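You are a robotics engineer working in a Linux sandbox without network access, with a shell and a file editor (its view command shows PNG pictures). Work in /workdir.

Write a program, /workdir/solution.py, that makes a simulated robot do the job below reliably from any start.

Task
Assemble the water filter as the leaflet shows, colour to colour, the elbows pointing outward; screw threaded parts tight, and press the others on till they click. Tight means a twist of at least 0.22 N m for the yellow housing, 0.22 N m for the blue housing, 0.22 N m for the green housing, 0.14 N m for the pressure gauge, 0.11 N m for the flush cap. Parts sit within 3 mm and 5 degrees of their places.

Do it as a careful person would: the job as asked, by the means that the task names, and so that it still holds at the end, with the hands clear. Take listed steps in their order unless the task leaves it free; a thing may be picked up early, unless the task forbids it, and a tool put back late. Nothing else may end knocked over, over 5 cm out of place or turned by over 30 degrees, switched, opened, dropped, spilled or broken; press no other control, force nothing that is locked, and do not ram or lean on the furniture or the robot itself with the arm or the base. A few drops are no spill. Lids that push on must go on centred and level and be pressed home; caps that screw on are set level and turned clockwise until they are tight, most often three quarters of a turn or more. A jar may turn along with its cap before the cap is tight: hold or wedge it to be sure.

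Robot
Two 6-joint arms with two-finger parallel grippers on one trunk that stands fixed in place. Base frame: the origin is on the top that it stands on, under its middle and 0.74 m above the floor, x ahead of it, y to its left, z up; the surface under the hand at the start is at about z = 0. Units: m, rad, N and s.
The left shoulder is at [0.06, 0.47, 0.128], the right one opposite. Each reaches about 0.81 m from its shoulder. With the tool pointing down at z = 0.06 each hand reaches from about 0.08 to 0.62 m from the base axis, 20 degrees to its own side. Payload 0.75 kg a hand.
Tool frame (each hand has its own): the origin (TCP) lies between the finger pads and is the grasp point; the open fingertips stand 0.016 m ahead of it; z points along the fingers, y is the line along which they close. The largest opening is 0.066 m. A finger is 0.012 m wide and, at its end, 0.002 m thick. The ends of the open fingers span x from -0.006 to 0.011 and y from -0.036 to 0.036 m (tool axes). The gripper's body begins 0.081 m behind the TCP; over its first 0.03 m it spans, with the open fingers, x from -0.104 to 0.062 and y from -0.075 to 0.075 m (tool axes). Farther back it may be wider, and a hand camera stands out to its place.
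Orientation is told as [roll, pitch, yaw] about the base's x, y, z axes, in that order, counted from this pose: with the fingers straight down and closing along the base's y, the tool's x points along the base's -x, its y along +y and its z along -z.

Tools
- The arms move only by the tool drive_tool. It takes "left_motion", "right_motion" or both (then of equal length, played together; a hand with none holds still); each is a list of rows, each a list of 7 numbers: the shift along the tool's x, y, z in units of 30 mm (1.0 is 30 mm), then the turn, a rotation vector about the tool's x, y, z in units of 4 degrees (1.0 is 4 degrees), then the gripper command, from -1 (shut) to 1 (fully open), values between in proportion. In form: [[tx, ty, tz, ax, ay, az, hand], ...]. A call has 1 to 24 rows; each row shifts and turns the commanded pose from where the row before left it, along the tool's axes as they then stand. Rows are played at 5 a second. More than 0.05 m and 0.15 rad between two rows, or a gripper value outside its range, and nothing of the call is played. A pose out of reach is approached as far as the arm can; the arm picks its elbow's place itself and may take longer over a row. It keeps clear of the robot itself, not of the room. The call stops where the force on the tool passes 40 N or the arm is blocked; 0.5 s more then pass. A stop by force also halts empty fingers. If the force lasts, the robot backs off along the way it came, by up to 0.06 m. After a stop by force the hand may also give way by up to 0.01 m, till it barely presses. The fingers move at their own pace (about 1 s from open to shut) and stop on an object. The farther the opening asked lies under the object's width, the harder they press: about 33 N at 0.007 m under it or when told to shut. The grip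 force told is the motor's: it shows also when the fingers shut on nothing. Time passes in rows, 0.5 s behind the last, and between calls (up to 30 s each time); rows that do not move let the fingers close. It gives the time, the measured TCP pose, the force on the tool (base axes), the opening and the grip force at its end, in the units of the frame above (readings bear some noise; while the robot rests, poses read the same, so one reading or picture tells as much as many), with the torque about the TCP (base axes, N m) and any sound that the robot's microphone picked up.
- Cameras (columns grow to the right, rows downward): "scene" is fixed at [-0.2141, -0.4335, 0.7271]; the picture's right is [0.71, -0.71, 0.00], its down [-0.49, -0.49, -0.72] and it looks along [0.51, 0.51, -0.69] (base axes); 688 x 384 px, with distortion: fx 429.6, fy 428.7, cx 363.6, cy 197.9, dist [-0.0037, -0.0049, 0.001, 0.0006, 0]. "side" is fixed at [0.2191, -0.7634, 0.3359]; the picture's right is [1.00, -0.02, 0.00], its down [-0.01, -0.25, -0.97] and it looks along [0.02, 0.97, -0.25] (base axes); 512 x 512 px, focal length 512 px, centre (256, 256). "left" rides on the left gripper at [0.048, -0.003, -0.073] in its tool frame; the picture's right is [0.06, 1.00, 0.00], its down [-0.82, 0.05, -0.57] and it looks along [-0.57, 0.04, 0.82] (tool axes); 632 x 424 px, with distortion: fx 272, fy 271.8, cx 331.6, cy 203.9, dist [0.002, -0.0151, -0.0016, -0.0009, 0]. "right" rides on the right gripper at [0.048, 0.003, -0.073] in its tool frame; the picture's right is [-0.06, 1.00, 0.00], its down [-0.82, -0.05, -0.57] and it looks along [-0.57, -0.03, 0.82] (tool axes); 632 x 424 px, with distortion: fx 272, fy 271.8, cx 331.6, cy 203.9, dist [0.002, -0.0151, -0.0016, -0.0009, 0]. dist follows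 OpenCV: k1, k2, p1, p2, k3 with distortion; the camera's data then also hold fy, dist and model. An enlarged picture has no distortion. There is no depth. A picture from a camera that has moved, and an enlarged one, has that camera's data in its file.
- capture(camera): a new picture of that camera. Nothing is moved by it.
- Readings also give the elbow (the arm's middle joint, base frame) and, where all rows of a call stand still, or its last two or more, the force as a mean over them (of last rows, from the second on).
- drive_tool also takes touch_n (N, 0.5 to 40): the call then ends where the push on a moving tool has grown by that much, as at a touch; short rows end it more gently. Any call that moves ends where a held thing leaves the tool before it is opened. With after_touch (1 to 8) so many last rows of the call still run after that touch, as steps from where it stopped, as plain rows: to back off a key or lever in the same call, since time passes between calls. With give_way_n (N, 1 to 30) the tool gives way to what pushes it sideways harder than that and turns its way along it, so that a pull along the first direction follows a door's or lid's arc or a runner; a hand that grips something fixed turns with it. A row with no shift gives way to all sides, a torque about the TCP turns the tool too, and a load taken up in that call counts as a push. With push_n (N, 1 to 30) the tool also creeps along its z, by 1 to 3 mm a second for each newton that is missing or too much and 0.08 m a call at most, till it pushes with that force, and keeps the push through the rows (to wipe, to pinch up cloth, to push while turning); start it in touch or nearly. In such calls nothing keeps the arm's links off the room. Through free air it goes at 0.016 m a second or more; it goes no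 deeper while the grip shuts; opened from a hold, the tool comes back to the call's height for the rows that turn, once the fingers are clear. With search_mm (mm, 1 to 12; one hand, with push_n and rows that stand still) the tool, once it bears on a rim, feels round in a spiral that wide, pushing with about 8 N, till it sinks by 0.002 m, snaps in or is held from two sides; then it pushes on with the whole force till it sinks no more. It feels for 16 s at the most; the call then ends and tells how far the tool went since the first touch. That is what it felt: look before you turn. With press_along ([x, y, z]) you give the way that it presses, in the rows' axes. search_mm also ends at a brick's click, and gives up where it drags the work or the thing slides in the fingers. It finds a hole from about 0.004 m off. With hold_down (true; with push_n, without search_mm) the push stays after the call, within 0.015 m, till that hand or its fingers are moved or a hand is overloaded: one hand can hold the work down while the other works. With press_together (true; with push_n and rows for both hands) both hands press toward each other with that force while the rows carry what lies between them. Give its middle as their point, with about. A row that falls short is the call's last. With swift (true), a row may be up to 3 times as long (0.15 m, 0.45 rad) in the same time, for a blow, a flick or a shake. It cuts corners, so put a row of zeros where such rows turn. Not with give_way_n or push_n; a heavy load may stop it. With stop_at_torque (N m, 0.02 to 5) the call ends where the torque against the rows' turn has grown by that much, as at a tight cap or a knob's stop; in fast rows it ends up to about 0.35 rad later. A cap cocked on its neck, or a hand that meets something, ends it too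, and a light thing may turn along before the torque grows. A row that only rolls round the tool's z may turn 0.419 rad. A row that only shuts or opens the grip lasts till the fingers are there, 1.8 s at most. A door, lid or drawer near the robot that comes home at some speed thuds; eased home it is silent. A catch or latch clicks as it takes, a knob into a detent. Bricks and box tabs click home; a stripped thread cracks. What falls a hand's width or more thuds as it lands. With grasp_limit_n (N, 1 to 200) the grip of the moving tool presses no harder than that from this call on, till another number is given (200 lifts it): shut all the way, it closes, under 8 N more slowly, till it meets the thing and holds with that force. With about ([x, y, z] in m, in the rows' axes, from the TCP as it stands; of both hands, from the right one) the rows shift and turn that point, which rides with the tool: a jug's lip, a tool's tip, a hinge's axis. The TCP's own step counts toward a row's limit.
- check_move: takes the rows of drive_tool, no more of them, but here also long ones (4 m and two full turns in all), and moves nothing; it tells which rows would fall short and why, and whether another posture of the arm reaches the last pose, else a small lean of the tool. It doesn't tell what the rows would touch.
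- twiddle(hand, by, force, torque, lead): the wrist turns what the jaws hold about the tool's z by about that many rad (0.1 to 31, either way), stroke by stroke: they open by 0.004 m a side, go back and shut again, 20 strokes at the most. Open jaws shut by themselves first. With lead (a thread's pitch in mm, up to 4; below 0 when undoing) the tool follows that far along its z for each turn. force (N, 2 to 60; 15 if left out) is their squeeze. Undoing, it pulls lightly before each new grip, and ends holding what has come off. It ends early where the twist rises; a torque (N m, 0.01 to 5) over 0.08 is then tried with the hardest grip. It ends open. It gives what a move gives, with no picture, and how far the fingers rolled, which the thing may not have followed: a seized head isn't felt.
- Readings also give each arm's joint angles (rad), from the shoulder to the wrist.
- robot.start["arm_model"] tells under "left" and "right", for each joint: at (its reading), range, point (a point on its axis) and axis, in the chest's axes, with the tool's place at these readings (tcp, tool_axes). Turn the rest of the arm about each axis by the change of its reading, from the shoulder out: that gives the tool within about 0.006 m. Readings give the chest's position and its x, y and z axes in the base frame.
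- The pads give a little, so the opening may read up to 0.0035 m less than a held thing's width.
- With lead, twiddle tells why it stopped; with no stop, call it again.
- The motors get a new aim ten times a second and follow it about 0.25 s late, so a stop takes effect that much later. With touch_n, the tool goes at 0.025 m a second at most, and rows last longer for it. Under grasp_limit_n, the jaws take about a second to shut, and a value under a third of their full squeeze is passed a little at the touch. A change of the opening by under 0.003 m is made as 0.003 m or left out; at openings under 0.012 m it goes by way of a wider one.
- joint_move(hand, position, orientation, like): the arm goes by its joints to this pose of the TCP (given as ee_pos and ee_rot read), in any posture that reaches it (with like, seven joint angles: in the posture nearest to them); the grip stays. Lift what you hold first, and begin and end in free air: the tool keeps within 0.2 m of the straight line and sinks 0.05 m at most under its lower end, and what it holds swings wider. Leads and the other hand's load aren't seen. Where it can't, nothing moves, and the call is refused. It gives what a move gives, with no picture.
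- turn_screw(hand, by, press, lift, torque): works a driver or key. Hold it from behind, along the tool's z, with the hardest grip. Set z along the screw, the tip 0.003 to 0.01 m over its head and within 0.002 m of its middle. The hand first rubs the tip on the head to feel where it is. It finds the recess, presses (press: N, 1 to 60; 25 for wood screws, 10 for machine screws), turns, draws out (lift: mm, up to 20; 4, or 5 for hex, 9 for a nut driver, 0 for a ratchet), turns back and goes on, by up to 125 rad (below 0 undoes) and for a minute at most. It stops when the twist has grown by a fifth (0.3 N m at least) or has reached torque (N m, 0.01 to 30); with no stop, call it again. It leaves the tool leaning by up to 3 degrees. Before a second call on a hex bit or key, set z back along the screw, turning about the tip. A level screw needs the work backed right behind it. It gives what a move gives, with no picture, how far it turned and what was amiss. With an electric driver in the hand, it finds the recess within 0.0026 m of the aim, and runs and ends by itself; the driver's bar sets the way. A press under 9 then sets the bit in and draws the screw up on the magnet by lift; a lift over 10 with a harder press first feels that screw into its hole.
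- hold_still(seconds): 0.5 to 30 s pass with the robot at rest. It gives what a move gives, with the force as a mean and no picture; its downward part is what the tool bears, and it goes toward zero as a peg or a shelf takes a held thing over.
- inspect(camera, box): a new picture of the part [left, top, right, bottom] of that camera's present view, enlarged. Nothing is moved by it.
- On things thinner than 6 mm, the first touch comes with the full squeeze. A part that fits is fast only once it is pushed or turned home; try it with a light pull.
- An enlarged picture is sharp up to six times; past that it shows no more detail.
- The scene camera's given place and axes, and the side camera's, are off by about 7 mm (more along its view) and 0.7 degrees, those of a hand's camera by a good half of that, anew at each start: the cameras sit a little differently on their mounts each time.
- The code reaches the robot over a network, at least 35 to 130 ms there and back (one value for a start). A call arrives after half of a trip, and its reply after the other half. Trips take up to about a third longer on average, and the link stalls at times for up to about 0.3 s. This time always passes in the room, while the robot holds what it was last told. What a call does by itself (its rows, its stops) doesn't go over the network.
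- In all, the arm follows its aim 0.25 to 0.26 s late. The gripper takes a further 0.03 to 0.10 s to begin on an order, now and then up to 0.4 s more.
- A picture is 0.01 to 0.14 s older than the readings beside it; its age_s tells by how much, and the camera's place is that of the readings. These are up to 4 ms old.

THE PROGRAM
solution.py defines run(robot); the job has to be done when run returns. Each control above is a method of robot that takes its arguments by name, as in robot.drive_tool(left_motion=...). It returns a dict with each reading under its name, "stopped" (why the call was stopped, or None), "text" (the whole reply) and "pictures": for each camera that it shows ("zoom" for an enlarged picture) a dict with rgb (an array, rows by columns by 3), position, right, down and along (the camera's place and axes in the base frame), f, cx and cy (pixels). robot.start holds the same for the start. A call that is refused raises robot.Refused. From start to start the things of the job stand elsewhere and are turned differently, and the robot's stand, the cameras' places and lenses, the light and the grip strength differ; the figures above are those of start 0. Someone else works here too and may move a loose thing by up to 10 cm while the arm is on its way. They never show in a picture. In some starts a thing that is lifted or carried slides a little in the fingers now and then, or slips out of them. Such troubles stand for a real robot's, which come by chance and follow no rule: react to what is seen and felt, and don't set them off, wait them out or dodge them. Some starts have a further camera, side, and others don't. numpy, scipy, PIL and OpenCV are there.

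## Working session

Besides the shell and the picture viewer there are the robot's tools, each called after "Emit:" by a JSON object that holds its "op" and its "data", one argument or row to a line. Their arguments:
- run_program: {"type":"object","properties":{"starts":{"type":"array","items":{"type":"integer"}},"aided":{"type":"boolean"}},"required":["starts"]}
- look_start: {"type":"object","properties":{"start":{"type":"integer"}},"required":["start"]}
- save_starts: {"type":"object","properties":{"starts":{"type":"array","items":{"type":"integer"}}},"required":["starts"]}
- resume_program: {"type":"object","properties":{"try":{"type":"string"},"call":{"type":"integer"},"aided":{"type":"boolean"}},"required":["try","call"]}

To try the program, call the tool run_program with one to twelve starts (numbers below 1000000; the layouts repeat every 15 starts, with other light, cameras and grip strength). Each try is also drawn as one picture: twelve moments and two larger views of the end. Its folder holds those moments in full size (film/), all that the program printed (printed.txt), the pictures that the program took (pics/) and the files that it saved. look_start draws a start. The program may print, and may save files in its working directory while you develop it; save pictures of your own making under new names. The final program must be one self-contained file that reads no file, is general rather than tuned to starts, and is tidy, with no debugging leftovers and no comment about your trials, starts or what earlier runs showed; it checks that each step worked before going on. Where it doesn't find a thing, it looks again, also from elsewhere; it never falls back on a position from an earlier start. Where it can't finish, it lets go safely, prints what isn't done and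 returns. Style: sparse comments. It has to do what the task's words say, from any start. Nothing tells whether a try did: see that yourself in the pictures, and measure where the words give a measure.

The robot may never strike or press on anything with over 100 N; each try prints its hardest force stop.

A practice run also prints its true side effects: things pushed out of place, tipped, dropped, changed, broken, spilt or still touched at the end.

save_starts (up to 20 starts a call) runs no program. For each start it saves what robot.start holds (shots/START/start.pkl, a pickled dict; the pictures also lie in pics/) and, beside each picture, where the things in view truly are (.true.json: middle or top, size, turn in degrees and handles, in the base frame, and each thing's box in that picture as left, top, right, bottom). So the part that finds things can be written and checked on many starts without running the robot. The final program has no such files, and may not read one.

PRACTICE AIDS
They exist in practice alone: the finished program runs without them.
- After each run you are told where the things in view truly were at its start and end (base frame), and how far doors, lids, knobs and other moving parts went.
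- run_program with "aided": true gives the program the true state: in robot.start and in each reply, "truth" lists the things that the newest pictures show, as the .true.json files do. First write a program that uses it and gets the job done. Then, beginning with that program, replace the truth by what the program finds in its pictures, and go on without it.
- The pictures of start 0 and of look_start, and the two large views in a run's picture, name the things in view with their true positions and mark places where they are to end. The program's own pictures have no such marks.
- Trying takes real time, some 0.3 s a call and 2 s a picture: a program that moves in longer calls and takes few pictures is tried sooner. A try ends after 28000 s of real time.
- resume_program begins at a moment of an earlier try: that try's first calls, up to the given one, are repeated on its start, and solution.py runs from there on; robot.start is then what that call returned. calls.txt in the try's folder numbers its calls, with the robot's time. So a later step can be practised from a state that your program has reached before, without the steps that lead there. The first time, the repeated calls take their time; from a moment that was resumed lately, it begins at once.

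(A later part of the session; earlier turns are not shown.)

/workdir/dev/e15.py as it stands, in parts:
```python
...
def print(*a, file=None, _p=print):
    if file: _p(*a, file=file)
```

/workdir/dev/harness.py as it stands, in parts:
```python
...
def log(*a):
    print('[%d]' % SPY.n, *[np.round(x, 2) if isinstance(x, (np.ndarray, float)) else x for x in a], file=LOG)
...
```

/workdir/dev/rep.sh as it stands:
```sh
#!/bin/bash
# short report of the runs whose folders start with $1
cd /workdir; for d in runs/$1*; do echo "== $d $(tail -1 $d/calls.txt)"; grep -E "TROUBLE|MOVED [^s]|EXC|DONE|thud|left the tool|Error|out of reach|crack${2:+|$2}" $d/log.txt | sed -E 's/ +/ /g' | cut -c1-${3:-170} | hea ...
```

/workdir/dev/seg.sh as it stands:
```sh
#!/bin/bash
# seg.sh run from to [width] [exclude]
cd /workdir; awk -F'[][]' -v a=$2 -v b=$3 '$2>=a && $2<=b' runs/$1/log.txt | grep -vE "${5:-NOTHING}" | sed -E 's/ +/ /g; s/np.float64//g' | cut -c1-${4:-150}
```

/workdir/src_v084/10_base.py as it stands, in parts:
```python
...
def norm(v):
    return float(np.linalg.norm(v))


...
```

Emit:
{"op": "run_program", "data": {
  "starts": [77,80,81,82,83,84,85,86,87,88,89,96],
  "aided": true
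}}

```text
start 77: the program ran to its end; ended at 1657 s after 1017 calls; force stops 0; side effects: none; picture: runs/084_start77/film.png
truly, at the start (base frame, m): seal ring middle [0.428, 0.116, 0.029], turned -91.0 degrees; seal ring middle [0.426, 0.028, 0.029], turned -91.0 degrees; seal ring middle [0.425, -0.06, 0.029], turned -91.0 degrees; yellow cartridge middle [0.397, 0.316, 0.05], turned -78.0 degrees; yellow housing middle [0.453, -0.302, 0.063], turned -56.0 degrees; vent cap middle [0.216, -0.155, 0.009], turned -74.0 degrees; blue cartridge middle [0.488, 0.315, 0.05], turned -90.0 degrees; blue housing middle [0.408, -0.178, 0.063], turned -106.0 degrees; vent cap middle [0.164, -0.188, 0.009], turned -54.0 degrees; green cartridge middle [0.471, 0.259, 0.05], turned -76.0 degrees; green housing middle [0.31, -0.196, 0.063], turned -79.0 degrees; vent cap middle [0.295, -0.311, 0.009], turned -70.0 degrees; orange elbow middle [0.406, 0.228, 0.019], turned 157.0 degrees; teal elbow middle [0.312, 0.316, 0.019], turned 3.0 degrees; tap grip middle [0.228, 0.239, 0.015], turned -12.0 degrees; pressure gauge middle [0.146, 0.249, 0.016], turned -79.0 degrees
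truly, at the end (base frame, m): seal ring middle [0.311, 0.133, 0.038], turned -140.0 degrees; seal ring middle [0.312, 0.041, 0.038], turned -158.0 degrees; seal ring middle [0.311, -0.052, 0.038], turned -33.0 degrees; yellow cartridge middle [0.311, 0.133, 0.086], turned -108.0 degrees; yellow housing middle [0.311, 0.133, 0.103], turned 175.0 degrees; vent cap middle [0.311, 0.133, 0.165], turned -8.0 degrees; blue cartridge middle [0.311, 0.041, 0.086], turned -46.0 degrees; blue housing middle [0.311, 0.041, 0.103], turned 104.0 degrees; vent cap middle [0.311, 0.041, 0.165], turned -68.0 degrees; green cartridge middle [0.311, -0.051, 0.086], turned -136.0 degrees; green housing middle [0.311, -0.051, 0.103], turned 85.0 degrees; vent cap middle [0.311, -0.051, 0.165], turned -56.0 degrees; orange elbow middle [0.239, 0.171, 0.055], turned -89.0 degrees; teal elbow middle [0.239, -0.089, 0.055], turned -90.0 degrees; tap grip middle [0.239, 0.103, 0.051], turned 90.0 degrees; pressure gauge middle [0.239, 0.041, 0.052], turned 29.0 degrees
The filter is assembled.

start 80: the program ran to its end; ended at 892 s after 625 calls; force stops 0; side effects: none; picture: runs/084_start80/film.png
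truly, at the start (base frame, m): seal ring middle [0.415, 0.117, 0.029], turned -88.0 degrees; seal ring middle [0.417, 0.029, 0.029], turned -88.0 degrees; seal ring middle [0.42, -0.059, 0.029], turned -88.0 degrees; yellow cartridge middle [0.425, 0.337, 0.05], turned -86.0 degrees; yellow housing middle [0.499, -0.182, 0.063], turned -95.0 degrees; vent cap middle [0.139, -0.113, 0.009], turned -117.0 degrees; blue cartridge middle [0.31, 0.397, 0.05], turned -74.0 degrees; blue housing middle [0.41, -0.219, 0.063], turned -107.0 degrees; vent cap middle [0.324, -0.239, 0.009], turned -59.0 degrees; green cartridge middle [0.421, 0.244, 0.05], turned -66.0 degrees; green housing middle [0.313, -0.175, 0.063], turned -112.0 degrees; vent cap middle [0.181, -0.253, 0.009], turned -55.0 degrees; orange elbow middle [0.316, 0.299, 0.019], turned -176.0 degrees; teal elbow middle [0.199, 0.328, 0.019], turned 18.0 degrees; tap grip middle [0.344, 0.241, 0.015], turned 7.0 degrees; pressure gauge middle [0.158, 0.221, 0.016], turned -63.0 degrees
truly, at the end (base frame, m): seal ring middle [0.313, 0.132, 0.038], turned -156.0 degrees; seal ring middle [0.313, 0.04, 0.038], turned -155.0 degrees; seal ring middle [0.311, -0.051, 0.038], turned -19.0 degrees; yellow cartridge middle [0.311, 0.133, 0.086], turned -130.0 degrees; yellow housing middle [0.311, 0.139, 0.11], turned 140.0 degrees; vent cap middle [0.139, -0.113, 0.009], turned -117.0 degrees; blue cartridge middle [0.312, 0.04, 0.086], turned -117.0 degrees; blue housing middle [0.41, -0.219, 0.063], turned -107.0 degrees; vent cap middle [0.324, -0.239, 0.009], turned -59.0 degrees; green cartridge middle [0.312, -0.052, 0.086], turned -126.0 degrees; green housing middle [0.313, -0.175, 0.063], turned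 -112.0 degrees; vent cap middle [0.181, -0.253, 0.009], turned -55.0 degrees; orange elbow middle [0.316, 0.299, 0.019], turned -176.0 degrees; teal elbow middle [0.199, 0.328, 0.019], turned 18.0 degrees; tap grip middle [0.344, 0.241, 0.015], turned 7.0 degrees; pressure gauge middle [0.158, 0.221, 0.016], turned -63.0 degrees
yellow housing: the hand was stopped
yellow housing: it is not in the fingers
yellow housing: it was not found
yellow housing: it was not found
yellow housing: it was not found
yellow housing: it was not found
Not done: yellow housing, blue housing, green housing, vent cap on the yellow housing, vent cap on the blue housing, vent cap on the green housing, flush cap, pressure gauge, tap grip, orange elbow, teal elbow

start 81: the program ran to its end; ended at 1480 s after 971 calls; force stops 0; side effects: none; picture: runs/084_start81/film.png
truly, at the start (base frame, m): seal ring middle [0.422, 0.154, 0.029], turned -77.0 degrees; seal ring middle [0.442, 0.068, 0.029], turned -77.0 degrees; seal ring middle [0.461, -0.018, 0.029], turned -77.0 degrees; yellow cartridge middle [0.403, 0.361, 0.05], turned -109.0 degrees; yellow housing middle [0.545, -0.158, 0.063], turned -74.0 degrees; vent cap middle [0.154, -0.083, 0.009], turned -65.0 degrees; blue cartridge middle [0.264, 0.342, 0.05], turned -124.0 degrees; blue housing middle [0.454, -0.214, 0.063], turned -113.0 degrees; vent cap middle [0.368, -0.246, 0.009], turned -98.0 degrees; green cartridge middle [0.484, 0.233, 0.05], turned -83.0 degrees; green housing middle [0.337, -0.183, 0.063], turned -62.0 degrees; vent cap middle [0.24, -0.167, 0.009], turned -70.0 degrees; orange elbow middle [0.307, 0.28, 0.019], turned -157.0 degrees; teal elbow middle [0.413, 0.257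, 0.019], turned 25.0 degrees; tap grip middle [0.16, 0.16, 0.015], turned 11.0 degrees; pressure gauge middle [0.131, 0.238, 0.016], turned -120.0 degrees
truly, at the end (base frame, m): seal ring middle [0.312, 0.133, 0.038], turned -139.0 degrees; seal ring middle [0.312, 0.04, 0.038], turned -154.0 degrees; seal ring middle [0.312, -0.051, 0.038], turned -22.0 degrees; yellow cartridge middle [0.312, 0.132, 0.086], turned -155.0 degrees; yellow housing middle [0.312, 0.132, 0.103], turned 157.0 degrees; vent cap middle [0.312, 0.132, 0.165], turned -48.0 degrees; blue cartridge middle [0.312, 0.04, 0.086], turned -155.0 degrees; blue housing middle [0.312, 0.04, 0.103], turned 112.0 degrees; vent cap middle [0.312, -0.052, 0.165], turned -67.0 degrees; green cartridge middle [0.312, -0.052, 0.086], turned -159.0 degrees; green housing middle [0.312, -0.052, 0.103], turned 101.0 degrees; vent cap middle [0.312, 0.04, 0.165], turned -67.0 degrees; orange elbow middle [0.24, 0.171, 0.055], turned -89.0 degrees; teal elbow middle [0.239, -0.089, 0.055], turned -91.0 degrees; tap grip middle [0.24, 0.103, 0.051], turned 91.0 degrees; pressure gauge middle [0.24, 0.041, 0.052], turned -3.0 degrees
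The filter is assembled.

start 82: the program ran to its end; ended at 1732 s after 1076 calls; force stops 0; side effects: none; picture: runs/084_start82/film.png
truly, at the start (base frame, m): seal ring middle [0.442, 0.184, 0.029], turned -85.0 degrees; seal ring middle [0.449, 0.096, 0.029], turned -85.0 degrees; seal ring middle [0.456, 0.009, 0.029], turned -85.0 degrees; yellow cartridge middle [0.384, 0.266, 0.05], turned -100.0 degrees; yellow housing middle [0.409, -0.278, 0.063], turned -113.0 degrees; vent cap middle [0.161, -0.107, 0.009], turned -109.0 degrees; blue cartridge middle [0.501, 0.378, 0.05], turned -117.0 degrees; blue housing middle [0.483, -0.098, 0.063], turned -79.0 degrees; vent cap middle [0.179, -0.238, 0.009], turned -94.0 degrees; green cartridge middle [0.456, 0.267, 0.05], turned -74.0 degrees; green housing middle [0.35, -0.172, 0.063], turned -111.0 degrees; vent cap middle [0.304, -0.31, 0.009], turned -127.0 degrees; orange elbow middle [0.32, 0.277, 0.019], turned 165.0 degrees; teal elbow middle [0.324, 0.355, 0.019], turned -9.0 degrees; tap grip middle [0.218, 0.266, 0.015], turned 10.0 degrees; pressure gauge middle [0.106, 0.29, 0.016], turned -117.0 degrees
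truly, at the end (base frame, m): seal ring middle [0.31, 0.133, 0.038], turned -149.0 degrees; seal ring middle [0.31, 0.042, 0.038], turned -157.0 degrees; seal ring middle [0.308, -0.05, 0.038], turned -174.0 degrees; yellow cartridge middle [0.311, 0.134, 0.086], turned -144.0 degrees; yellow housing middle [0.311, 0.134, 0.103], turned 131.0 degrees; vent cap middle [0.311, 0.134, 0.165], turned -79.0 degrees; blue cartridge middle [0.309, 0.042, 0.086], turned -161.0 degrees; blue housing middle [0.309, 0.042, 0.103], turned 114.0 degrees; vent cap middle [0.309, 0.042, 0.165], turned -62.0 degrees; green cartridge middle [0.307, -0.05, 0.086], turned -133.0 degrees; green housing middle [0.307, -0.05, 0.103], turned 51.0 degrees; vent cap middle [0.307, -0.05, 0.165], turned -97.0 degrees; orange elbow middle [0.24, 0.173, 0.055], turned -91.0 degrees; teal elbow middle [0.235, -0.087, 0.055], turned -93.0 degrees; tap grip middle [0.238, 0.105, 0.051], turned 91.0 degrees; pressure gauge middle [0.237, 0.043, 0.052], turned -30.0 degrees
vent cap on the blue housing: it is not where it was
The filter is assembled.

start 83: the program ran to its end; ended at 1700 s after 1065 calls; force stops 0; side effects: none; picture: runs/084_start83/film.png
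truly, at the start (base frame, m): seal ring middle [0.422, 0.083, 0.029], turned -94.0 degrees; seal ring middle [0.415, -0.005, 0.029], turned -94.0 degrees; seal ring middle [0.409, -0.092, 0.029], turned -94.0 degrees; yellow cartridge middle [0.39, 0.348, 0.05], turned -54.0 degrees; yellow housing middle [0.449, -0.277, 0.063], turned -111.0 degrees; vent cap middle [0.196, -0.196, 0.009], turned -91.0 degrees; blue cartridge middle [0.435, 0.418, 0.05], turned -114.0 degrees; blue housing middle [0.409, -0.193, 0.063], turned -79.0 degrees; vent cap middle [0.191, -0.155, 0.009], turned -111.0 degrees; green cartridge middle [0.444, 0.162, 0.05], turned -84.0 degrees; green housing middle [0.321, -0.217, 0.063], turned -85.0 degrees; vent cap middle [0.244, -0.198, 0.009], turned -75.0 degrees; orange elbow middle [0.324, 0.252, 0.019], turned -177.0 degrees; teal elbow middle [0.458, 0.253, 0.019], turned -23.0 degrees; tap grip middle [0.138, 0.156, 0.015], turned 24.0 degrees; pressure gauge middle [0.15, 0.347, 0.016], turned -99.0 degrees
truly, at the end (base frame, m): seal ring middle [0.312, 0.131, 0.038], turned -149.0 degrees; seal ring middle [0.312, 0.039, 0.038], turned -159.0 degrees; seal ring middle [0.311, -0.052, 0.038], turned -35.0 degrees; yellow cartridge middle [0.312, 0.132, 0.086], turned -70.0 degrees; yellow housing middle [0.312, 0.132, 0.103], turned 98.0 degrees; vent cap middle [0.311, -0.052, 0.165], turned -91.0 degrees; blue cartridge middle [0.312, 0.04, 0.086], turned -174.0 degrees; blue housing middle [0.312, 0.04, 0.103], turned 130.0 degrees; vent cap middle [0.312, 0.132, 0.165], turned -52.0 degrees; green cartridge middle [0.311, -0.052, 0.086], turned -145.0 degrees; green housing middle [0.311, -0.052, 0.103], turned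 79.0 degrees; vent cap middle [0.312, 0.04, 0.165], turned -46.0 degrees; orange elbow middle [0.24, 0.17, 0.055], turned -89.0 degrees; teal elbow middle [0.239, -0.09, 0.055], turned -91.0 degrees; tap grip middle [0.24, 0.102, 0.051], turned 90.0 degrees; pressure gauge middle [0.24, 0.04, 0.052], turned -158.0 degrees
The filter is assembled.

start 84: the program ran to its end; ended at 1593 s after 971 calls; force stops 0; side effects: none; picture: runs/084_start84/film.png
truly, at the start (base frame, m): seal ring middle [0.469, 0.162, 0.029], turned -97.0 degrees; seal ring middle [0.459, 0.074, 0.029], turned -97.0 degrees; seal ring middle [0.449, -0.013, 0.029], turned -97.0 degrees; yellow cartridge middle [0.433, 0.334, 0.05], turned -84.0 degrees; yellow housing middle [0.41, -0.27, 0.063], turned -71.0 degrees; vent cap middle [0.137, -0.116, 0.009], turned -97.0 degrees; blue cartridge middle [0.523, 0.296, 0.05], turned -95.0 degrees; blue housing middle [0.423, -0.12, 0.063], turned -73.0 degrees; vent cap middle [0.262, -0.245, 0.009], turned -114.0 degrees; green cartridge middle [0.402, 0.262, 0.05], turned -98.0 degrees; green housing middle [0.324, -0.21, 0.063], turned -106.0 degrees; vent cap middle [0.212, -0.286, 0.009], turned -60.0 degrees; orange elbow middle [0.331, 0.255, 0.019], turned -173.0 degrees; teal elbow middle [0.354, 0.352, 0.019], turned -14.0 degrees; tap grip middle [0.136, 0.164, 0.015], turned -12.0 degrees; pressure gauge middle [0.177, 0.255, 0.016], turned -67.0 degrees
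truly, at the end (base frame, m): seal ring middle [0.313, -0.052, 0.038], turned -139.0 degrees; seal ring middle [0.313, 0.133, 0.038], turned -138.0 degrees; seal ring middle [0.313, 0.04, 0.038], turned -158.0 degrees; yellow cartridge middle [0.312, 0.132, 0.087], turned -115.0 degrees; yellow housing middle [0.312, 0.132, 0.103], turned 140.0 degrees; vent cap middle [0.312, 0.132, 0.165], turned -82.0 degrees; blue cartridge middle [0.312, 0.04, 0.086], turned -140.0 degrees; blue housing middle [0.312, 0.04, 0.103], turned 123.0 degrees; vent cap middle [0.312, 0.04, 0.165], turned -97.0 degrees; green cartridge middle [0.312, -0.052, 0.086], turned -156.0 degrees; green housing middle [0.312, -0.052, 0.103], turned 60.0 degrees; vent cap middle [0.312, -0.052, 0.165], turned -45.0 degrees; orange elbow middle [0.24, 0.17, 0.055], turned -89.0 degrees; teal elbow middle [0.24, -0.09, 0.055], turned -91.0 degrees; tap grip middle [0.24, 0.102, 0.051], turned 90.0 degrees; pressure gauge middle [0.24, 0.04, 0.052], turned 35.0 degrees
The filter is assembled.

start 85: the program ran to its end; ended at 2154 s after 1438 calls; force stops 1, the hardest at 40 N; side effects: none; picture: runs/084_start85/film.png
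truly, at the start (base frame, m): seal ring middle [0.433, 0.15, 0.029], turned -97.0 degrees; seal ring middle [0.422, 0.063, 0.029], turned -97.0 degrees; seal ring middle [0.412, -0.025, 0.029], turned -97.0 degrees; yellow cartridge middle [0.464, 0.27, 0.05], turned -82.0 degrees; yellow housing middle [0.452, -0.29, 0.063], turned -73.0 degrees; vent cap middle [0.131, -0.096, 0.009], turned -127.0 degrees; blue cartridge middle [0.412, 0.405, 0.05], turned -122.0 degrees; blue housing middle [0.411, -0.2, 0.063], turned -108.0 degrees; vent cap middle [0.287, -0.232, 0.009], turned -113.0 degrees; green cartridge middle [0.387, 0.237, 0.05], turned -90.0 degrees; green housing middle [0.306, -0.173, 0.063], turned -83.0 degrees; vent cap middle [0.128, -0.303, 0.009], turned -87.0 degrees; orange elbow middle [0.32, 0.239, 0.019], turned -176.0 degrees; teal elbow middle [0.318, 0.344, 0.019], turned -19.0 degrees; tap grip middle [0.158, 0.273, 0.015], turned -27.0 degrees; pressure gauge middle [0.232, 0.326, 0.016], turned -91.0 degrees
truly, at the end (base frame, m): seal ring middle [0.312, 0.133, 0.038], turned -139.0 degrees; seal ring middle [0.312, 0.04, 0.038], turned -155.0 degrees; seal ring middle [0.312, -0.052, 0.038], turned -29.0 degrees; yellow cartridge middle [0.312, 0.132, 0.086], turned -111.0 degrees; yellow housing middle [0.312, 0.132, 0.103], turned 29.0 degrees; vent cap middle [0.312, 0.132, 0.165], turned -98.0 degrees; blue cartridge middle [0.312, 0.04, 0.086], turned -81.0 degrees; blue housing middle [0.312, 0.04, 0.103], turned 96.0 degrees; vent cap middle [0.312, 0.04, 0.165], turned -98.0 degrees; green cartridge middle [0.311, -0.052, 0.086], turned -150.0 degrees; green housing middle [0.311, -0.052, 0.103], turned 81.0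 degrees; vent cap middle [0.311, -0.052, 0.165], turned -89.0 degrees; orange elbow middle [0.24, 0.17, 0.055], turned -89.0 degrees; teal elbow middle [0.239, -0.09, 0.055], turned -92.0 degrees; tap grip middle [0.24, 0.102, 0.051], turned 90.0 degrees; pressure gauge middle [0.24, 0.04, 0.052], turned -8.0 degrees
blue cartridge: the hand was stopped
blue cartridge: the hand was stopped
yellow housing: the hand was stopped
teal elbow: it is not where it was
The filter is assembled.

start 86: the program ran to its end; ended at 1778 s after 1148 calls; force stops 0; side effects: none; picture: runs/084_start86/film.png
truly, at the start (base frame, m): seal ring middle [0.417, 0.123, 0.029], turned -76.0 degrees; seal ring middle [0.438, 0.037, 0.029], turned -76.0 degrees; seal ring middle [0.459, -0.048, 0.029], turned -76.0 degrees; yellow cartridge middle [0.504, 0.203, 0.05], turned -103.0 degrees; yellow housing middle [0.51, -0.256, 0.063], turned -69.0 degrees; vent cap middle [0.297, -0.182, 0.009], turned -77.0 degrees; blue cartridge middle [0.48, 0.348, 0.05], turned -106.0 degrees; blue housing middle [0.463, -0.146, 0.063], turned -63.0 degrees; vent cap middle [0.289, -0.236, 0.009], turned -114.0 degrees; green cartridge middle [0.444, 0.224, 0.05], turned -72.0 degrees; green housing middle [0.37, -0.222, 0.063], turned -118.0 degrees; vent cap middle [0.204, -0.166, 0.009], turned -70.0 degrees; orange elbow middle [0.357, 0.248, 0.019], turned -151.0 degrees; teal elbow middle [0.376, 0.367, 0.019], turned 9.0 degrees; tap grip middle [0.218, 0.286, 0.015], turned -31.0 degrees; pressure gauge middle [0.111, 0.269, 0.016], turned -75.0 degrees
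truly, at the end (base frame, m): seal ring middle [0.312, 0.132, 0.038], turned -138.0 degrees; seal ring middle [0.312, 0.04, 0.038], turned -155.0 degrees; seal ring middle [0.312, -0.052, 0.038], turned -34.0 degrees; yellow cartridge middle [0.312, 0.132, 0.086], turned -135.0 degrees; yellow housing middle [0.312, 0.132, 0.103], turned 161.0 degrees; vent cap middle [0.312, 0.132, 0.165], turned -34.0 degrees; blue cartridge middle [0.312, 0.04, 0.086], turned -151.0 degrees; blue housing middle [0.312, 0.04, 0.103], turned 155.0 degrees; vent cap middle [0.312, -0.052, 0.165], turned -99.0 degrees; green cartridge middle [0.312, -0.052, 0.086], turned -153.0 degrees; green housing middle [0.312, -0.052, 0.103], turned -102.0 degrees; vent cap middle [0.312, 0.04, 0.165], turned -68.0 degrees; orange elbow middle [0.24, 0.17, 0.055], turned -88.0 degrees; teal elbow middle [0.239, -0.09, 0.055], turned -91.0 degrees; tap grip middle [0.24, 0.102, 0.051], turned 89.0 degrees; pressure gauge middle [0.24, 0.04, 0.052], turned 42.0 degrees
flush cap: it is not where it was
The filter is assembled.

start 87: the program ran to its end; ended at 1561 s after 960 calls; force stops 1, the hardest at 40 N; side effects: none; picture: runs/084_start87/film.png
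truly, at the start (base frame, m): seal ring middle [0.407, 0.108, 0.029], turned -84.0 degrees; seal ring middle [0.416, 0.02, 0.029], turned -84.0 degrees; seal ring middle [0.425, -0.068, 0.029], turned -84.0 degrees; yellow cartridge middle [0.387, 0.294, 0.05], turned -90.0 degrees; yellow housing middle [0.501, -0.281, 0.063], turned -108.0 degrees; vent cap middle [0.113, -0.05, 0.009], turned -96.0 degrees; blue cartridge middle [0.45, 0.347, 0.05], turned -78.0 degrees; blue housing middle [0.409, -0.157, 0.063], turned -79.0 degrees; vent cap middle [0.199, -0.168, 0.009], turned -110.0 degrees; green cartridge middle [0.442, 0.234, 0.05], turned -120.0 degrees; green housing middle [0.31, -0.216, 0.063], turned -112.0 degrees; vent cap middle [0.148, -0.158, 0.009], turned -81.0 degrees; orange elbow middle [0.264, 0.307, 0.019], turned -178.0 degrees; teal elbow middle [0.301, 0.383, 0.019], turned -7.0 degrees; tap grip middle [0.32, 0.244, 0.015], turned 16.0 degrees; pressure gauge middle [0.141, 0.196, 0.016], turned -112.0 degrees
truly, at the end (base frame, m): seal ring middle [0.312, 0.131, 0.038], turned -139.0 degrees; seal ring middle [0.312, 0.04, 0.038], turned -155.0 degrees; seal ring middle [0.311, -0.052, 0.038], turned -37.0 degrees; yellow cartridge middle [0.312, 0.132, 0.086], turned -89.0 degrees; yellow housing middle [0.312, 0.132, 0.103], turned 97.0 degrees; vent cap middle [0.312, 0.132, 0.165], turned -65.0 degrees; blue cartridge middle [0.312, 0.04, 0.086], turned -122.0 degrees; blue housing middle [0.312, 0.04, 0.103], turned 111.0 degrees; vent cap middle [0.312, 0.04, 0.165], turned -129.0 degrees; green cartridge middle [0.312, -0.052, 0.086], turned -179.0 degrees; green housing middle [0.312, -0.052, 0.103], turned 51.0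 degrees; vent cap middle [0.312, -0.052, 0.165], turned -95.0 degrees; orange elbow middle [0.24, 0.17, 0.055], turned -88.0 degrees; teal elbow middle [0.24, -0.09, 0.055], turned -89.0 degrees; tap grip middle [0.24, 0.102, 0.051], turned 91.0 degrees; pressure gauge middle [0.24, 0.04, 0.052], turned 7.0 degrees
teal elbow: the hand was stopped
The filter is assembled.

start 88: the program ran to its end; ended at 1783 s after 1049 calls; force stops 0; side effects: none; picture: runs/084_start88/film.png
truly, at the start (base frame, m): seal ring middle [0.421, 0.099, 0.029], turned -82.0 degrees; seal ring middle [0.434, 0.012, 0.029], turned -82.0 degrees; seal ring middle [0.446, -0.075, 0.029], turned -82.0 degrees; yellow cartridge middle [0.333, 0.393, 0.05], turned -97.0 degrees; yellow housing middle [0.548, -0.145, 0.063], turned -52.0 degrees; vent cap middle [0.138, -0.09, 0.009], turned -77.0 degrees; blue cartridge middle [0.261, 0.336, 0.05], turned -122.0 degrees; blue housing middle [0.42, -0.178, 0.063], turned -98.0 degrees; vent cap middle [0.146, -0.15, 0.009], turned -59.0 degrees; green cartridge middle [0.401, 0.24, 0.05], turned -76.0 degrees; green housing middle [0.332, -0.225, 0.063], turned -98.0 degrees; vent cap middle [0.318, -0.16, 0.009], turned -101.0 degrees; orange elbow middle [0.415, 0.172, 0.019], turned -161.0 degrees; teal elbow middle [0.398, 0.335, 0.019], turned 6.0 degrees; tap grip middle [0.161, 0.165, 0.015], turned 12.0 degrees; pressure gauge middle [0.124, 0.26, 0.016], turned -73.0 degrees
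truly, at the end (base frame, m): seal ring middle [0.312, 0.132, 0.038], turned -137.0 degrees; seal ring middle [0.312, 0.04, 0.038], turned -155.0 degrees; seal ring middle [0.311, -0.052, 0.038], turned -35.0 degrees; yellow cartridge middle [0.312, 0.132, 0.087], turned -158.0 degrees; yellow housing middle [0.312, 0.132, 0.103], turned -163.0 degrees; vent cap middle [0.312, 0.132, 0.165], turned -46.0 degrees; blue cartridge middle [0.312, 0.04, 0.086], turned -158.0 degrees; blue housing middle [0.312, 0.04, 0.103], turned 118.0 degrees; vent cap middle [0.312, -0.052, 0.165], turned -75.0 degrees; green cartridge middle [0.312, -0.052, 0.086], turned -135.0 degrees; green housing middle [0.312, -0.052, 0.103], turned 64.0 degrees; vent cap middle [0.312, 0.04, 0.165], turned -87.0 degrees; orange elbow middle [0.24, 0.17, 0.055], turned -89.0 degrees; teal elbow middle [0.24, -0.09, 0.055], turned -89.0 degrees; tap grip middle [0.24, 0.102, 0.051], turned 91.0 degrees; pressure gauge middle [0.24, 0.04, 0.052], turned 48.0 degrees
flush cap: it is not where it was
The filter is assembled.

start 89: the program ran to its end; ended at 1502 s after 970 calls; force stops 0; side effects: none; picture: runs/084_start89/film.png
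truly, at the start (base frame, m): seal ring middle [0.419, 0.086, 0.029], turned -90.0 degrees; seal ring middle [0.42, -0.002, 0.029], turned -90.0 degrees; seal ring middle [0.42, -0.09, 0.029], turned -90.0 degrees; yellow cartridge middle [0.377, 0.339, 0.05], turned -108.0 degrees; yellow housing middle [0.512, -0.228, 0.063], turned -119.0 degrees; vent cap middle [0.141, -0.097, 0.009], turned -60.0 degrees; blue cartridge middle [0.425, 0.394, 0.05], turned -87.0 degrees; blue housing middle [0.424, -0.222, 0.063], turned -87.0 degrees; vent cap middle [0.195, -0.162, 0.009], turned -107.0 degrees; green cartridge middle [0.385, 0.244, 0.05], turned -113.0 degrees; green housing middle [0.338, -0.213, 0.063], turned -110.0 degrees; vent cap middle [0.139, -0.183, 0.009], turned -110.0 degrees; orange elbow middle [0.295, 0.265, 0.019], turned 170.0 degrees; teal elbow middle [0.447, 0.26, 0.019], turned -8.0 degrees; tap grip middle [0.125, 0.131, 0.015], turned -15.0 degrees; pressure gauge middle [0.219, 0.32, 0.016], turned -112.0 degrees
truly, at the end (base frame, m): seal ring middle [0.312, 0.131, 0.038], turned -141.0 degrees; seal ring middle [0.311, 0.039, 0.038], turned -23.0 degrees; seal ring middle [0.31, -0.052, 0.038], turned -34.0 degrees; yellow cartridge middle [0.312, 0.132, 0.087], turned 161.0 degrees; yellow housing middle [0.312, 0.132, 0.103], turned 121.0 degrees; vent cap middle [0.312, 0.132, 0.165], turned -32.0 degrees; blue cartridge middle [0.311, 0.04, 0.086], turned -134.0 degrees; blue housing middle [0.311, 0.04, 0.103], turned 153.0 degrees; vent cap middle [0.311, 0.04, 0.165], turned -104.0 degrees; green cartridge middle [0.311, -0.052, 0.086], turned -176.0 degrees; green housing middle [0.311, -0.052, 0.103], turned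 53.0 degrees; vent cap middle [0.311, -0.052, 0.165], turned -128.0 degrees; orange elbow middle [0.24, 0.17, 0.055], turned -90.0 degrees; teal elbow middle [0.239, -0.09, 0.055], turned -92.0 degrees; tap grip middle [0.24, 0.102, 0.051], turned 92.0 degrees; pressure gauge middle [0.239, 0.04, 0.052], turned -26.0 degrees
The filter is assembled.

start 96: the program ran to its end; ended at 1432 s after 946 calls; force stops 0; side effects: none; picture: runs/084_start96/film.png
truly, at the start (base frame, m): seal ring middle [0.422, 0.154, 0.029], turned -77.0 degrees; seal ring middle [0.442, 0.068, 0.029], turned -77.0 degrees; seal ring middle [0.461, -0.018, 0.029], turned -77.0 degrees; yellow cartridge middle [0.403, 0.361, 0.05], turned -109.0 degrees; yellow housing middle [0.545, -0.158, 0.063], turned -74.0 degrees; vent cap middle [0.154, -0.083, 0.009], turned -65.0 degrees; blue cartridge middle [0.264, 0.342, 0.05], turned -124.0 degrees; blue housing middle [0.454, -0.214, 0.063], turned -113.0 degrees; vent cap middle [0.368, -0.246, 0.009], turned -98.0 degrees; green cartridge middle [0.484, 0.233, 0.05], turned -83.0 degrees; green housing middle [0.337, -0.183, 0.063], turned -62.0 degrees; vent cap middle [0.24, -0.167, 0.009], turned -70.0 degrees; orange elbow middle [0.307, 0.28, 0.019], turned -157.0 degrees; teal elbow middle [0.413, 0.257, 0.019], turned 25.0 degrees; tap grip middle [0.16, 0.16, 0.015], turned 11.0 degrees; pressure gauge middle [0.131, 0.238, 0.016], turned -120.0 degrees
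truly, at the end (base frame, m): seal ring middle [0.312, 0.132, 0.038], turned -136.0 degrees; seal ring middle [0.312, 0.04, 0.038], turned -150.0 degrees; seal ring middle [0.312, -0.052, 0.038], turned -27.0 degrees; yellow cartridge middle [0.312, 0.132, 0.086], turned -154.0 degrees; yellow housing middle [0.312, 0.132, 0.103], turned 159.0 degrees; vent cap middle [0.312, 0.132, 0.165], turned -49.0 degrees; blue cartridge middle [0.312, 0.04, 0.086], turned -154.0 degrees; blue housing middle [0.312, 0.04, 0.103], turned 109.0 degrees; vent cap middle [0.312, -0.052, 0.165], turned -67.0 degrees; green cartridge middle [0.312, -0.052, 0.086], turned -158.0 degrees; green housing middle [0.312, -0.052, 0.103], turned 102.0 degrees; vent cap middle [0.312, 0.04, 0.165], turned -69.0 degrees; orange elbow middle [0.24, 0.17, 0.055], turned -89.0 degrees; teal elbow middle [0.24, -0.09, 0.055], turned -92.0 degrees; tap grip middle [0.24, 0.102, 0.051], turned 90.0 degrees; pressure gauge middle [0.24, 0.04, 0.052], turned 3.0 degrees
The filter is assembled.
```

```bash
cd /workdir; grep -h DONE runs/084*/log.txt | tr '\n' ' '; echo; n=$(grep "STEP yellow housing" runs/084_start80/log.txt | head -1 | sed -E 's/\[([0-9]+)\].*/\1/'); dev/seg.sh 084_start80 $n $((n+200)) 190 "found [^y]|saved|direct" | head -70
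```

```text
[1016] DONE 17 MB 223 [624] DONE 6 MB 225 [970] DONE 17 MB 222 [1074] DONE 17 MB 227 [1063] DONE 17 MB 222 [970] DONE 17 MB 223 [1437] DONE 17 MB 227 [1146] DONE 17 MB 225 [959] DONE 17 MB 226 [1047] DONE 17 MB 226 [969] DONE 17 MB 222 [945] DONE 17 MB 224 
[257] seated [ 0.89 0.1 -0.33 0. 0. 0. ] 139 0.53 [([0.312, -0.052, 0.086], -126.0, 1)]
[257] END green cartridge [([0.312, -0.052, 0.086], -126.0, 1)]
[257] STEP yellow housing
[261] plan 2.11 2.0 right 0.0 0.0 [120. 0. 0.] 0.0
[263] see [ 0.67 -1.38 2.72 -0. -0. -0. ] 118 0.89
[264] lower [ 0.43 -0.52 2.84] [-3.12 -5.44 0.11 4.67 -0.45 0.8 ]
[265] see [-0.46 -0.12 -0.52 -0. -0. -0. ] 92 0.7
[266] lower [ 0.26 -0.58 1.69] [-2.26 -4.24 1.82 2.73 -1.28 1.4 ]
[268] at grip [ 0.61 -0.53 -0.32]
[269] shut 52.0 [ 0.44 0. -0.17 -0. 3.58 0. ]
[271] in hand [-0.04 -0.36 0.37 0.55 0.02 -0. ] 92 0.7 92 92
[272] MOVED yellow housing [0.565, -0.124, 0.027] 90 by 103.82 hand 231.95
[272] drive_tool stopped in row 6 (right hand): the held thing left the tool; the commanded pose is now the measured one stopped in row 6 (right hand): the held thing left the tool; the comm
[274] TROUBLE yellow housing the hand was stopped [([0.565, -0.124, 0.027], -48.0, 90)]
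[327] manifold [-0.28 -0.18 0.01 -0. 0. -0.08] 9 [-3.27 -1.12 -0.78 0. 0. 0. ]
[327] stray yellow housing 0.34 [ 576. -114. 0.]
[338] study [(135, 0.68), (121, 0.69), (121, 0.63), (100, 0.54), (84, 0.46)] [ 561.16 -120.32 26.73] 90.0 [([0.565, -0.124, 0.027], -48.0, 90)]
[338] STEP yellow housing
[338] tipping inf
[351] plan 6.12 2.0 right 0.0 53.0 [ 304.07 -373.35 26.5 ] 90.0
[354] see [-0.37 1.56 0.09 -0. 0. 3.01] 89 0.49
[355] lower [ 0.57 -0.03 -3.41] [ 1.62 6.32 0.03 -7.03 -5. 1.92]
[356] lower [-0.8 -0.18 -0.6 ] [-2.58 2.5 -3.58 9.86 8.19 -4.52]
[357] see [ 0.41 0.33 0.77 -0. 0. 1.75] 82 0.48
[358] at grip [-0.84 0.4 -0.1 ]
[359] shut 53.3 [ 1.05 0. -0.3 -0. 5.76 0. ]
[361] in hand [ 0.5 -0.3 -1.55 -1.34 1.09 -0. ] 71 0.48 71 73
[363] in hand [ 0.29 -0.02 -0.43 -1.1 0.98 -0. ] 88 0.6 88 89
[367] tipping 0.0
[367] plan 0.0 2.0 right 0.0 53.0 [ 260. -360. 0.] 0.0
[369] see [ 1.85 -2.87 1.69 -0. 0.01 8.06] 139 0.7
[370] lower [-2.14 -0.09 -1.03] [-1.4 0.31 7.71 5.54 0.26 -3.32]
[371] lower [-0.62 0.73 -0.41] [ 2.43 1.37 0.36 -0.13 1.02 4.19]
[372] see [ 0.31 0.44 1.74 -0. 0. -5.32] 84 0.64
[374] at grip [1.38 1.16 1.31]
[375] shut 52.0 [-0.18 0. -1.84 0. -4.15 0. ]
[377] in hand [ 0.28 -0.32 0.55 -0.11 3.82 -0. ] 76 0.59 57 76
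[382] in hand [ 0.06 0.16 -0.07 -0.72 0.58 0. ] 87 0.69 87 92
[390] plan 2.11 2.0 right 0.0 0.0 [120. 0. 0.] 0.0
[393] see [-5.67 -2.04 1.58 -0. -0. -0. ] 108 0.82
[394] lower [ 1.86 -1.33 1.4 ] [-8.7 -7.44 0.94 -0.48 -6.11 2.93]
[395] lower [ 0.81 -1.04 0.99] [-0.87 3.45 -6.17 -5.49 7.78 0.46]
[396] see [ 0.15 0.73 -0.59 0. -0. 0. ] 94 0.71
[397] at grip [-0.57 0.9 -0.35]
[398] shut 52.0 [-0.23 0. -0.82 0. 0.61 0. ]
[400] in hand [-0.21 -0.3 -0.42 -0.5 -0.15 0. ] 91 0.69 91 93
[403] in hand [ 0.24 0.1 -0.23 -0.5 -0.09 0. ] 99 0.75 99 95
[407] plan 0.1 2.0 left 0 0.0 [307.77 137.1 40.78] 0.0
[410] see [ 0.28 -0.7 1.88 -0. 0. -0. ] 120 0.91
[411] lower [-2.03 -0.88 -0.99] [ 6.19 5.1 -4.77 -3.86 2.76 -0.02]
[412] lower [-0.38 -0.01 0.89] [ 0.15 -0.96 -1.47 1.47 1.91 0. ]
[413] see [ 0.32 -0.13 -0.3 -0. 0. 0. ] 96 0.73
[414] at grip [-0.06 0.61 -0.12]
[415] shut 52.5 [ 0.24 0. -1.28 0. -0.76 0. ]
[417] in hand [ 3.26 1.27 1.7 -0.08 0.22 0. ] 21 0.16 9 21
[419] TROUBLE yellow housing it is not in the fingers [([0.311, 0.135, 0.196], 139.0, 1)]
[421] MOVED yellow housing [0.311, 0.139, 0.11] 4 by 85.15 hand 158.98
[421] drive_tool heard: thud
```

```bash
cd /workdir && ls runs/084_start80 | grep -E "v04[01]" | tr '\n' ' '; cat dev/mont.py; python3 - <<'E'
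import cv2,numpy as np
d='/workdir/runs/084_start80/'
cv2.imwrite('/workdir/pics/s80.png',np.hstack([cv2.imread(d+f) for f in ('v0413_see.png','v0417_lost.png')]))
E
cat > /tmp/look.py <<'E'
def run(robot):
    print({k: v for k, v in robot.start.items() if k.startswith('left')})
    for cam in ('scene', 'side'):
        try:
            r = robot.capture(camera=cam)
        except robot.Refused as e: print(e); continue
        c = r['pictures'][cam]; d = np.array(robot.start['left_ee_pos']) - [0, 0, 0.02] - c['position']; z = d @ c['along']
        u, v = c['cx'] + c['f'] * (d @ c['right']) / z, c['cy'] + c['f'] * (d @ c['down']) / z
        H, W = c['rgb'].shape[:2]; h = 0.2 * c['f'] / z / 2; w = h * W / H
        u = np.clip(u, w, W - w); v = np.clip(v, h, H - h)
        robot.inspect(camera=cam, box=[int(max(0, u - w)), int(max(0, v - h)), int(min(W, u + w)), int(min(H, v + h))])
    robot.capture(camera='left')
E
cat src/10_base.py /tmp/look.py > solution.py
```

```text
v0400_hand.pkl v0400_hand.png v0403_hand.pkl v0403_hand.png v0410_see.pkl v0410_see.png v0413_see.pkl v0413_see.png v0417_lost.pkl v0417_lost.png import cv2, numpy as np, glob, sys
ims=[]
for a in sys.argv[2:]:
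    r,n=a.split(':'); im=cv2.imread(sorted(glob.glob('/workdir/runs/%s/v%04d_*.png'%(r,int(n))))[0])[0:380,130:530].copy(); cv2.putText(im,a,(4,14),0,.5,(255,255,255),1); ims.append(im)
while len(ims)%4 and len(ims)>4: ims.append(0*ims[0])
cv2.imwrite('/workdir/pics/%s.png'%sys.argv[1],np.vstack([np.hstack(ims[i:i+4]) for i in range(0,len(ims),4)]))
```

View /workdir/pics/s80.png

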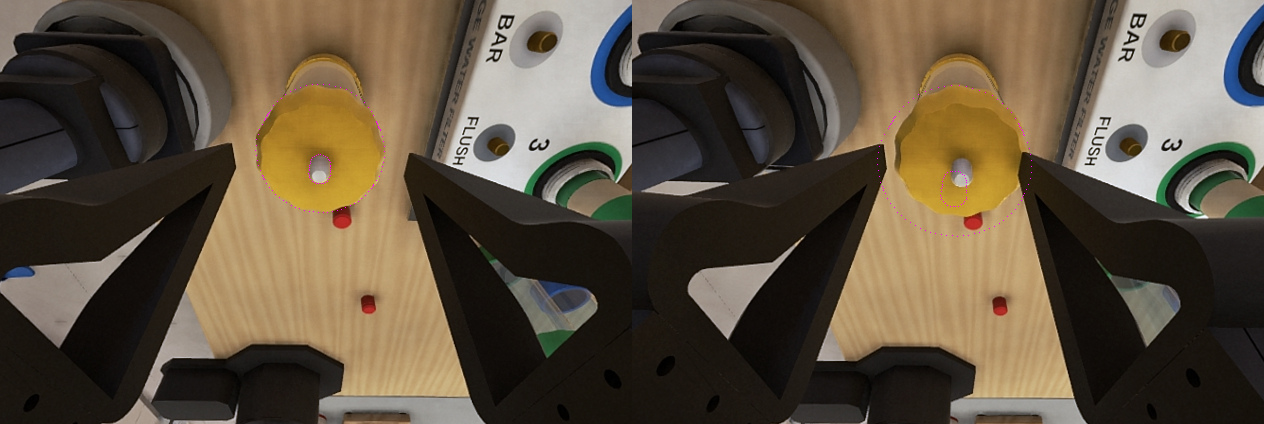

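```bash
cd /workdir && ls runs/07[19]*/v*lost.png runs/08*/v*lost.png | tr '\n' ' '; echo; python3 - <<'E'
import glob,re,collections,numpy as np
D=collections.defaultdict(list); big=[]
for f in sorted(glob.glob('/workdir/runs/07[19]_*/log.txt')+glob.glob('/workdir/runs/08*/log.txt')):
    name='x'
    for l in open(f):
        if ' STEP ' in l: name=l.split('STEP ')[1].strip()
        k=' '.join(name.split()[:2]) if name.startswith(('seal','vent')) else name.split()[-1]
        if ' in hand [' in l:
            v=np.array(re.search(r'hand \[(.*?)\]',l).group(1).split(),float); c,s=l.split(']')[-1].split()[:2]
            D[k].append((float(s),int(c),f.split('/')[-2].replace('_start','/')+l.split()[0]))
            if np.linalg.norm(v[:3])>4: big.append((k,v.round(0).astype(int).tolist(),s,D[k][-1][2]))
for k,v in D.items(): print(k,len(v),sorted(v)[:4])
for b in big: print(*b)
E
dev/rep.sh 084_start85 "" 220; dev/rep.sh 084_start87 "" 220;  dev/rep.sh 084_start82 "manifold" 220
```

```text
runs/079_start47/v0159_lost.png runs/079_start49/v0230_lost.png runs/081_start65/v0228_lost.png runs/084_start80/v0417_lost.png runs/084_start85/v0181_lost.png 
seal ring 570 [(0.82, 53, '081/64[136]'), (0.83, 53, '079/45[107]'), (0.87, 54, '081/68[147]'), (0.88, 57, '083/64[127]')]
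cartridge 705 [(0.03, 10, '084/85[181]'), (0.12, 31, '079/49[230]'), (0.15, 46, '079/47[159]'), (0.19, 51, '081/65[228]')]
housing 804 [(0.16, 21, '084/80[417]'), (0.31, 40, '083/75[235]'), (0.37, 47, '071/33[1091]'), (0.37, 47, '084/85[603]')]
vent cap 594 [(0.43, 29, '081/66[722]'), (0.43, 30, '079/45[433]'), (0.44, 30, '081/66[742]'), (0.46, 32, '081/66[732]')]
cap 222 [(0.5, 28, '071/30[1511]'), (0.5, 34, '071/38[1079]'), (0.68, 65, '071/30[1481]'), (0.69, 43, '081/69[603]')]
gauge 213 [(0.27, 27, '081/64[915]'), (0.33, 33, '081/64[910]'), (0.34, 34, '081/64[941]'), (0.36, 36, '081/64[903]')]
grip 186 [(0.22, 16, '083/73[795]'), (0.31, 24, '084/77[871]'), (0.36, 27, '083/73[797]'), (0.38, 28, '081/73[755]')]
elbow 502 [(0.23, 39, '081/73[800]'), (0.23, 40, '081/73[798]'), (0.26, 43, '079/44[1003]'), (0.28, 54, '080/56[1010]')]
seal ring [4, 2, 0, 7, 7, 0] 0.97 071/30[148]
seal ring [5, 1, 0, 3, -6, 0] 0.97 071/32[140]
seal ring [4, 2, 0, 4, -10, 0] 0.91 071/33[153]
cartridge [2, 1, -7, -25, 133, 0] 0.52 071/33[916]
cap [-2, 0, 5, -2, 4, 0] 0.89 071/38[1059]
seal ring [4, 1, 1, 3, -3, 0] 0.99 079/40[98]
housing [0, 0, 5, 0, 1, 0] 0.77 079/40[273]
seal ring [4, 2, 0, 4, -13, 0] 1.0 079/42[114]
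cartridge [5, 0, 2, 2, 15, 0] 0.15 079/47[159]
cartridge [0, 0, 17, -7, -4, 0] 0.47 079/47[170]
cartridge [0, 0, 15, -3, -2, 0] 0.42 079/47[302]
seal ring [4, 2, 0, 4, -9, 0] 0.97 079/48[92]
seal ring [4, 1, 0, 4, 5, 0] 1.0 079/49[114]
seal ring [5, 1, 0, 5, -2, 0] 0.99 079/50[92]
seal ring [4, 2, 0, 5, -2, 0] 0.96 079/50[112]
housing [7, 0, -5, 0, -1, 0] 0.59 080/53[395]
housing [4, 0, -7, 1, 0, 0] 0.48 080/53[413]
housing [1, 0, -6, -1, 0, 0] 0.59 080/53[423]
elbow [-5, 0, 2, 1, -21, -29] 0.3 080/56[1008]
cartridge [0, 0, 12, -7, -1, 0] 0.4 080/57[164]
seal ring [4, 1, 0, 3, 6, 0] 0.99 080/58[93]
seal ring [4, 1, 1, 1, 1, 0] 1.0 080/58[137]
elbow [-1, -1, 4, -1, 6, 30] 0.45 080/60[952]
housing [-1, 0, 5, 0, 1, 0] 0.69 080/61[412]
gauge [0, 0, 5, 4, 26, 0] 0.75 080/61[730]
housing [0, 0, 6, -2, 1, 0] 0.71 080/62[291]
seal ring [4, -2, 0, -8, -3, 0] 0.96 080/63[110]
seal ring [4, 2, 0, 6, -4, 0] 1.0 081/65[89]
seal ring [4, -1, 0, -5, -6, 0] 1.0 081/65[131]
cartridge [0, 0, 20, 4, -9, 0] 0.52 081/65[222]
housing [1, 0, 6, 1, 1, 0] 0.62 081/65[276]
vent cap [-2, 0, -5, 0, 1, 0] 0.46 081/66[732]
housing [1, 0, 6, -1, 3, 0] 0.78 081/69[379]
cartridge [0, 0, 5, -11, -5, 0] 0.36 083/66[170]
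gauge [1, 0, 10, -2, 4, 0] 0.77 083/76[720]
elbow [0, 1, 4, 6, -8, 129] 0.53 083/79[959]
seal ring [4, -1, 0, -4, -3, 0] 1.0 083/81[142]
seal ring [4, 1, 0, 6, -2, 0] 1.0 084/77[122]
seal ring [4, 2, 0, 5, -5, 0] 1.0 084/80[98]
seal ring [4, -1, 0, -6, 0, 0] 1.0 084/80[142]
seal ring [4, 1, 0, 5, -2, 0] 1.0 084/82[113]
seal ring [5, 1, 0, 5, -5, 0] 1.0 084/83[116]
seal ring [4, 0, 0, 4, -5, 0] 0.99 084/84[126]
== runs/084_start85 1438 2154.4 s drive_tool
[170] MOVED blue cartridge [0.31, 0.036, 0.104] 5 by 386.8 hand 41.77
[173] TROUBLE blue cartridge the hand was stopped [([0.309, 0.037, 0.104], -162.0, 4)]
[174] MOVED blue cartridge [0.308, 0.041, 0.117] 5 by 13.64 hand 37.74
[184] MOVED blue cartridge [0.139, 0.137, 0.016] 90 by 22.02 hand 39.82
[267] MOVED blue cartridge [0.522, 0.371, 0.016] 90 by 448.47 hand 82.0
[267] drive_tool stopped in row 24 (left hand): the held thing left the tool; the commanded pose is now the measured one heard: thud | stopped in row 24 (left hand): the held thing left the tool; the commanded pose is no
[269] TROUBLE blue cartridge the hand was stopped [([0.522, 0.371, 0.016], 176.0, 90)]
[465] MOVED yellow housing [0.058, -0.069, 0.027] 90 by 116.91 hand 249.27
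[465] drive_tool stopped in row 6 (left hand): the held thing left the tool; the commanded pose is now the measured one stopped in row 6 (left hand): the held thing left the tool; the commanded pose is now the measured o
[467] TROUBLE yellow housing the hand was stopped [([0.058, -0.069, 0.027], -75.0, 90)]
[1300] MOVED teal elbow [0.27, 0.276, 0.019] 0 by 83.23 hand 95.32
[1301] TROUBLE teal elbow it is not where it was [([0.27, 0.276, 0.019], -28.0, 0)]
[1437] DONE 17 MB 227
== runs/084_start87 960 1561.2 s drive_tool
[872] TROUBLE teal elbow the hand was stopped [([0.113, -0.061, 0.019], -89.0, 2)]
[959] DONE 17 MB 226
== runs/084_start82 1076 1732.0 s drive_tool
[84] manifold [-0.2 -0.19 -0.01 -0. 0. -0.93] 12 [-1.59 0.66 0.08 0. 0. 0. ]
[485] MOVED vent cap [0.205, -0.282, 0.009] 0 by 51.11 hand 63.4
[486] TROUBLE vent cap on the blue housing it is not where it was [([0.205, -0.282, 0.009], -95.0, 0)]
[541] manifold [ 0.5 0.23 0. 0. -0. 3.81] 8 [-1.59 0.66 0.08 0. 0. 0. ]
[629] MOVED vent cap [0.308, -0.05, 0.165] 0 by 4.12 hand 117.34
[629] MOVED green housing [0.308, -0.05, 0.103] 0 by 4.12 hand 80.86
[629] MOVED green cartridge [0.307, -0.05, 0.086] 1 by 5.1 hand 75.84
[805] manifold [ -2.97 1.57 -0. 0. 0. -18.67] 8 [ -5.59 2.66 0.08 0. 0. -40. ]
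[1074] DONE 17 MB 227
```

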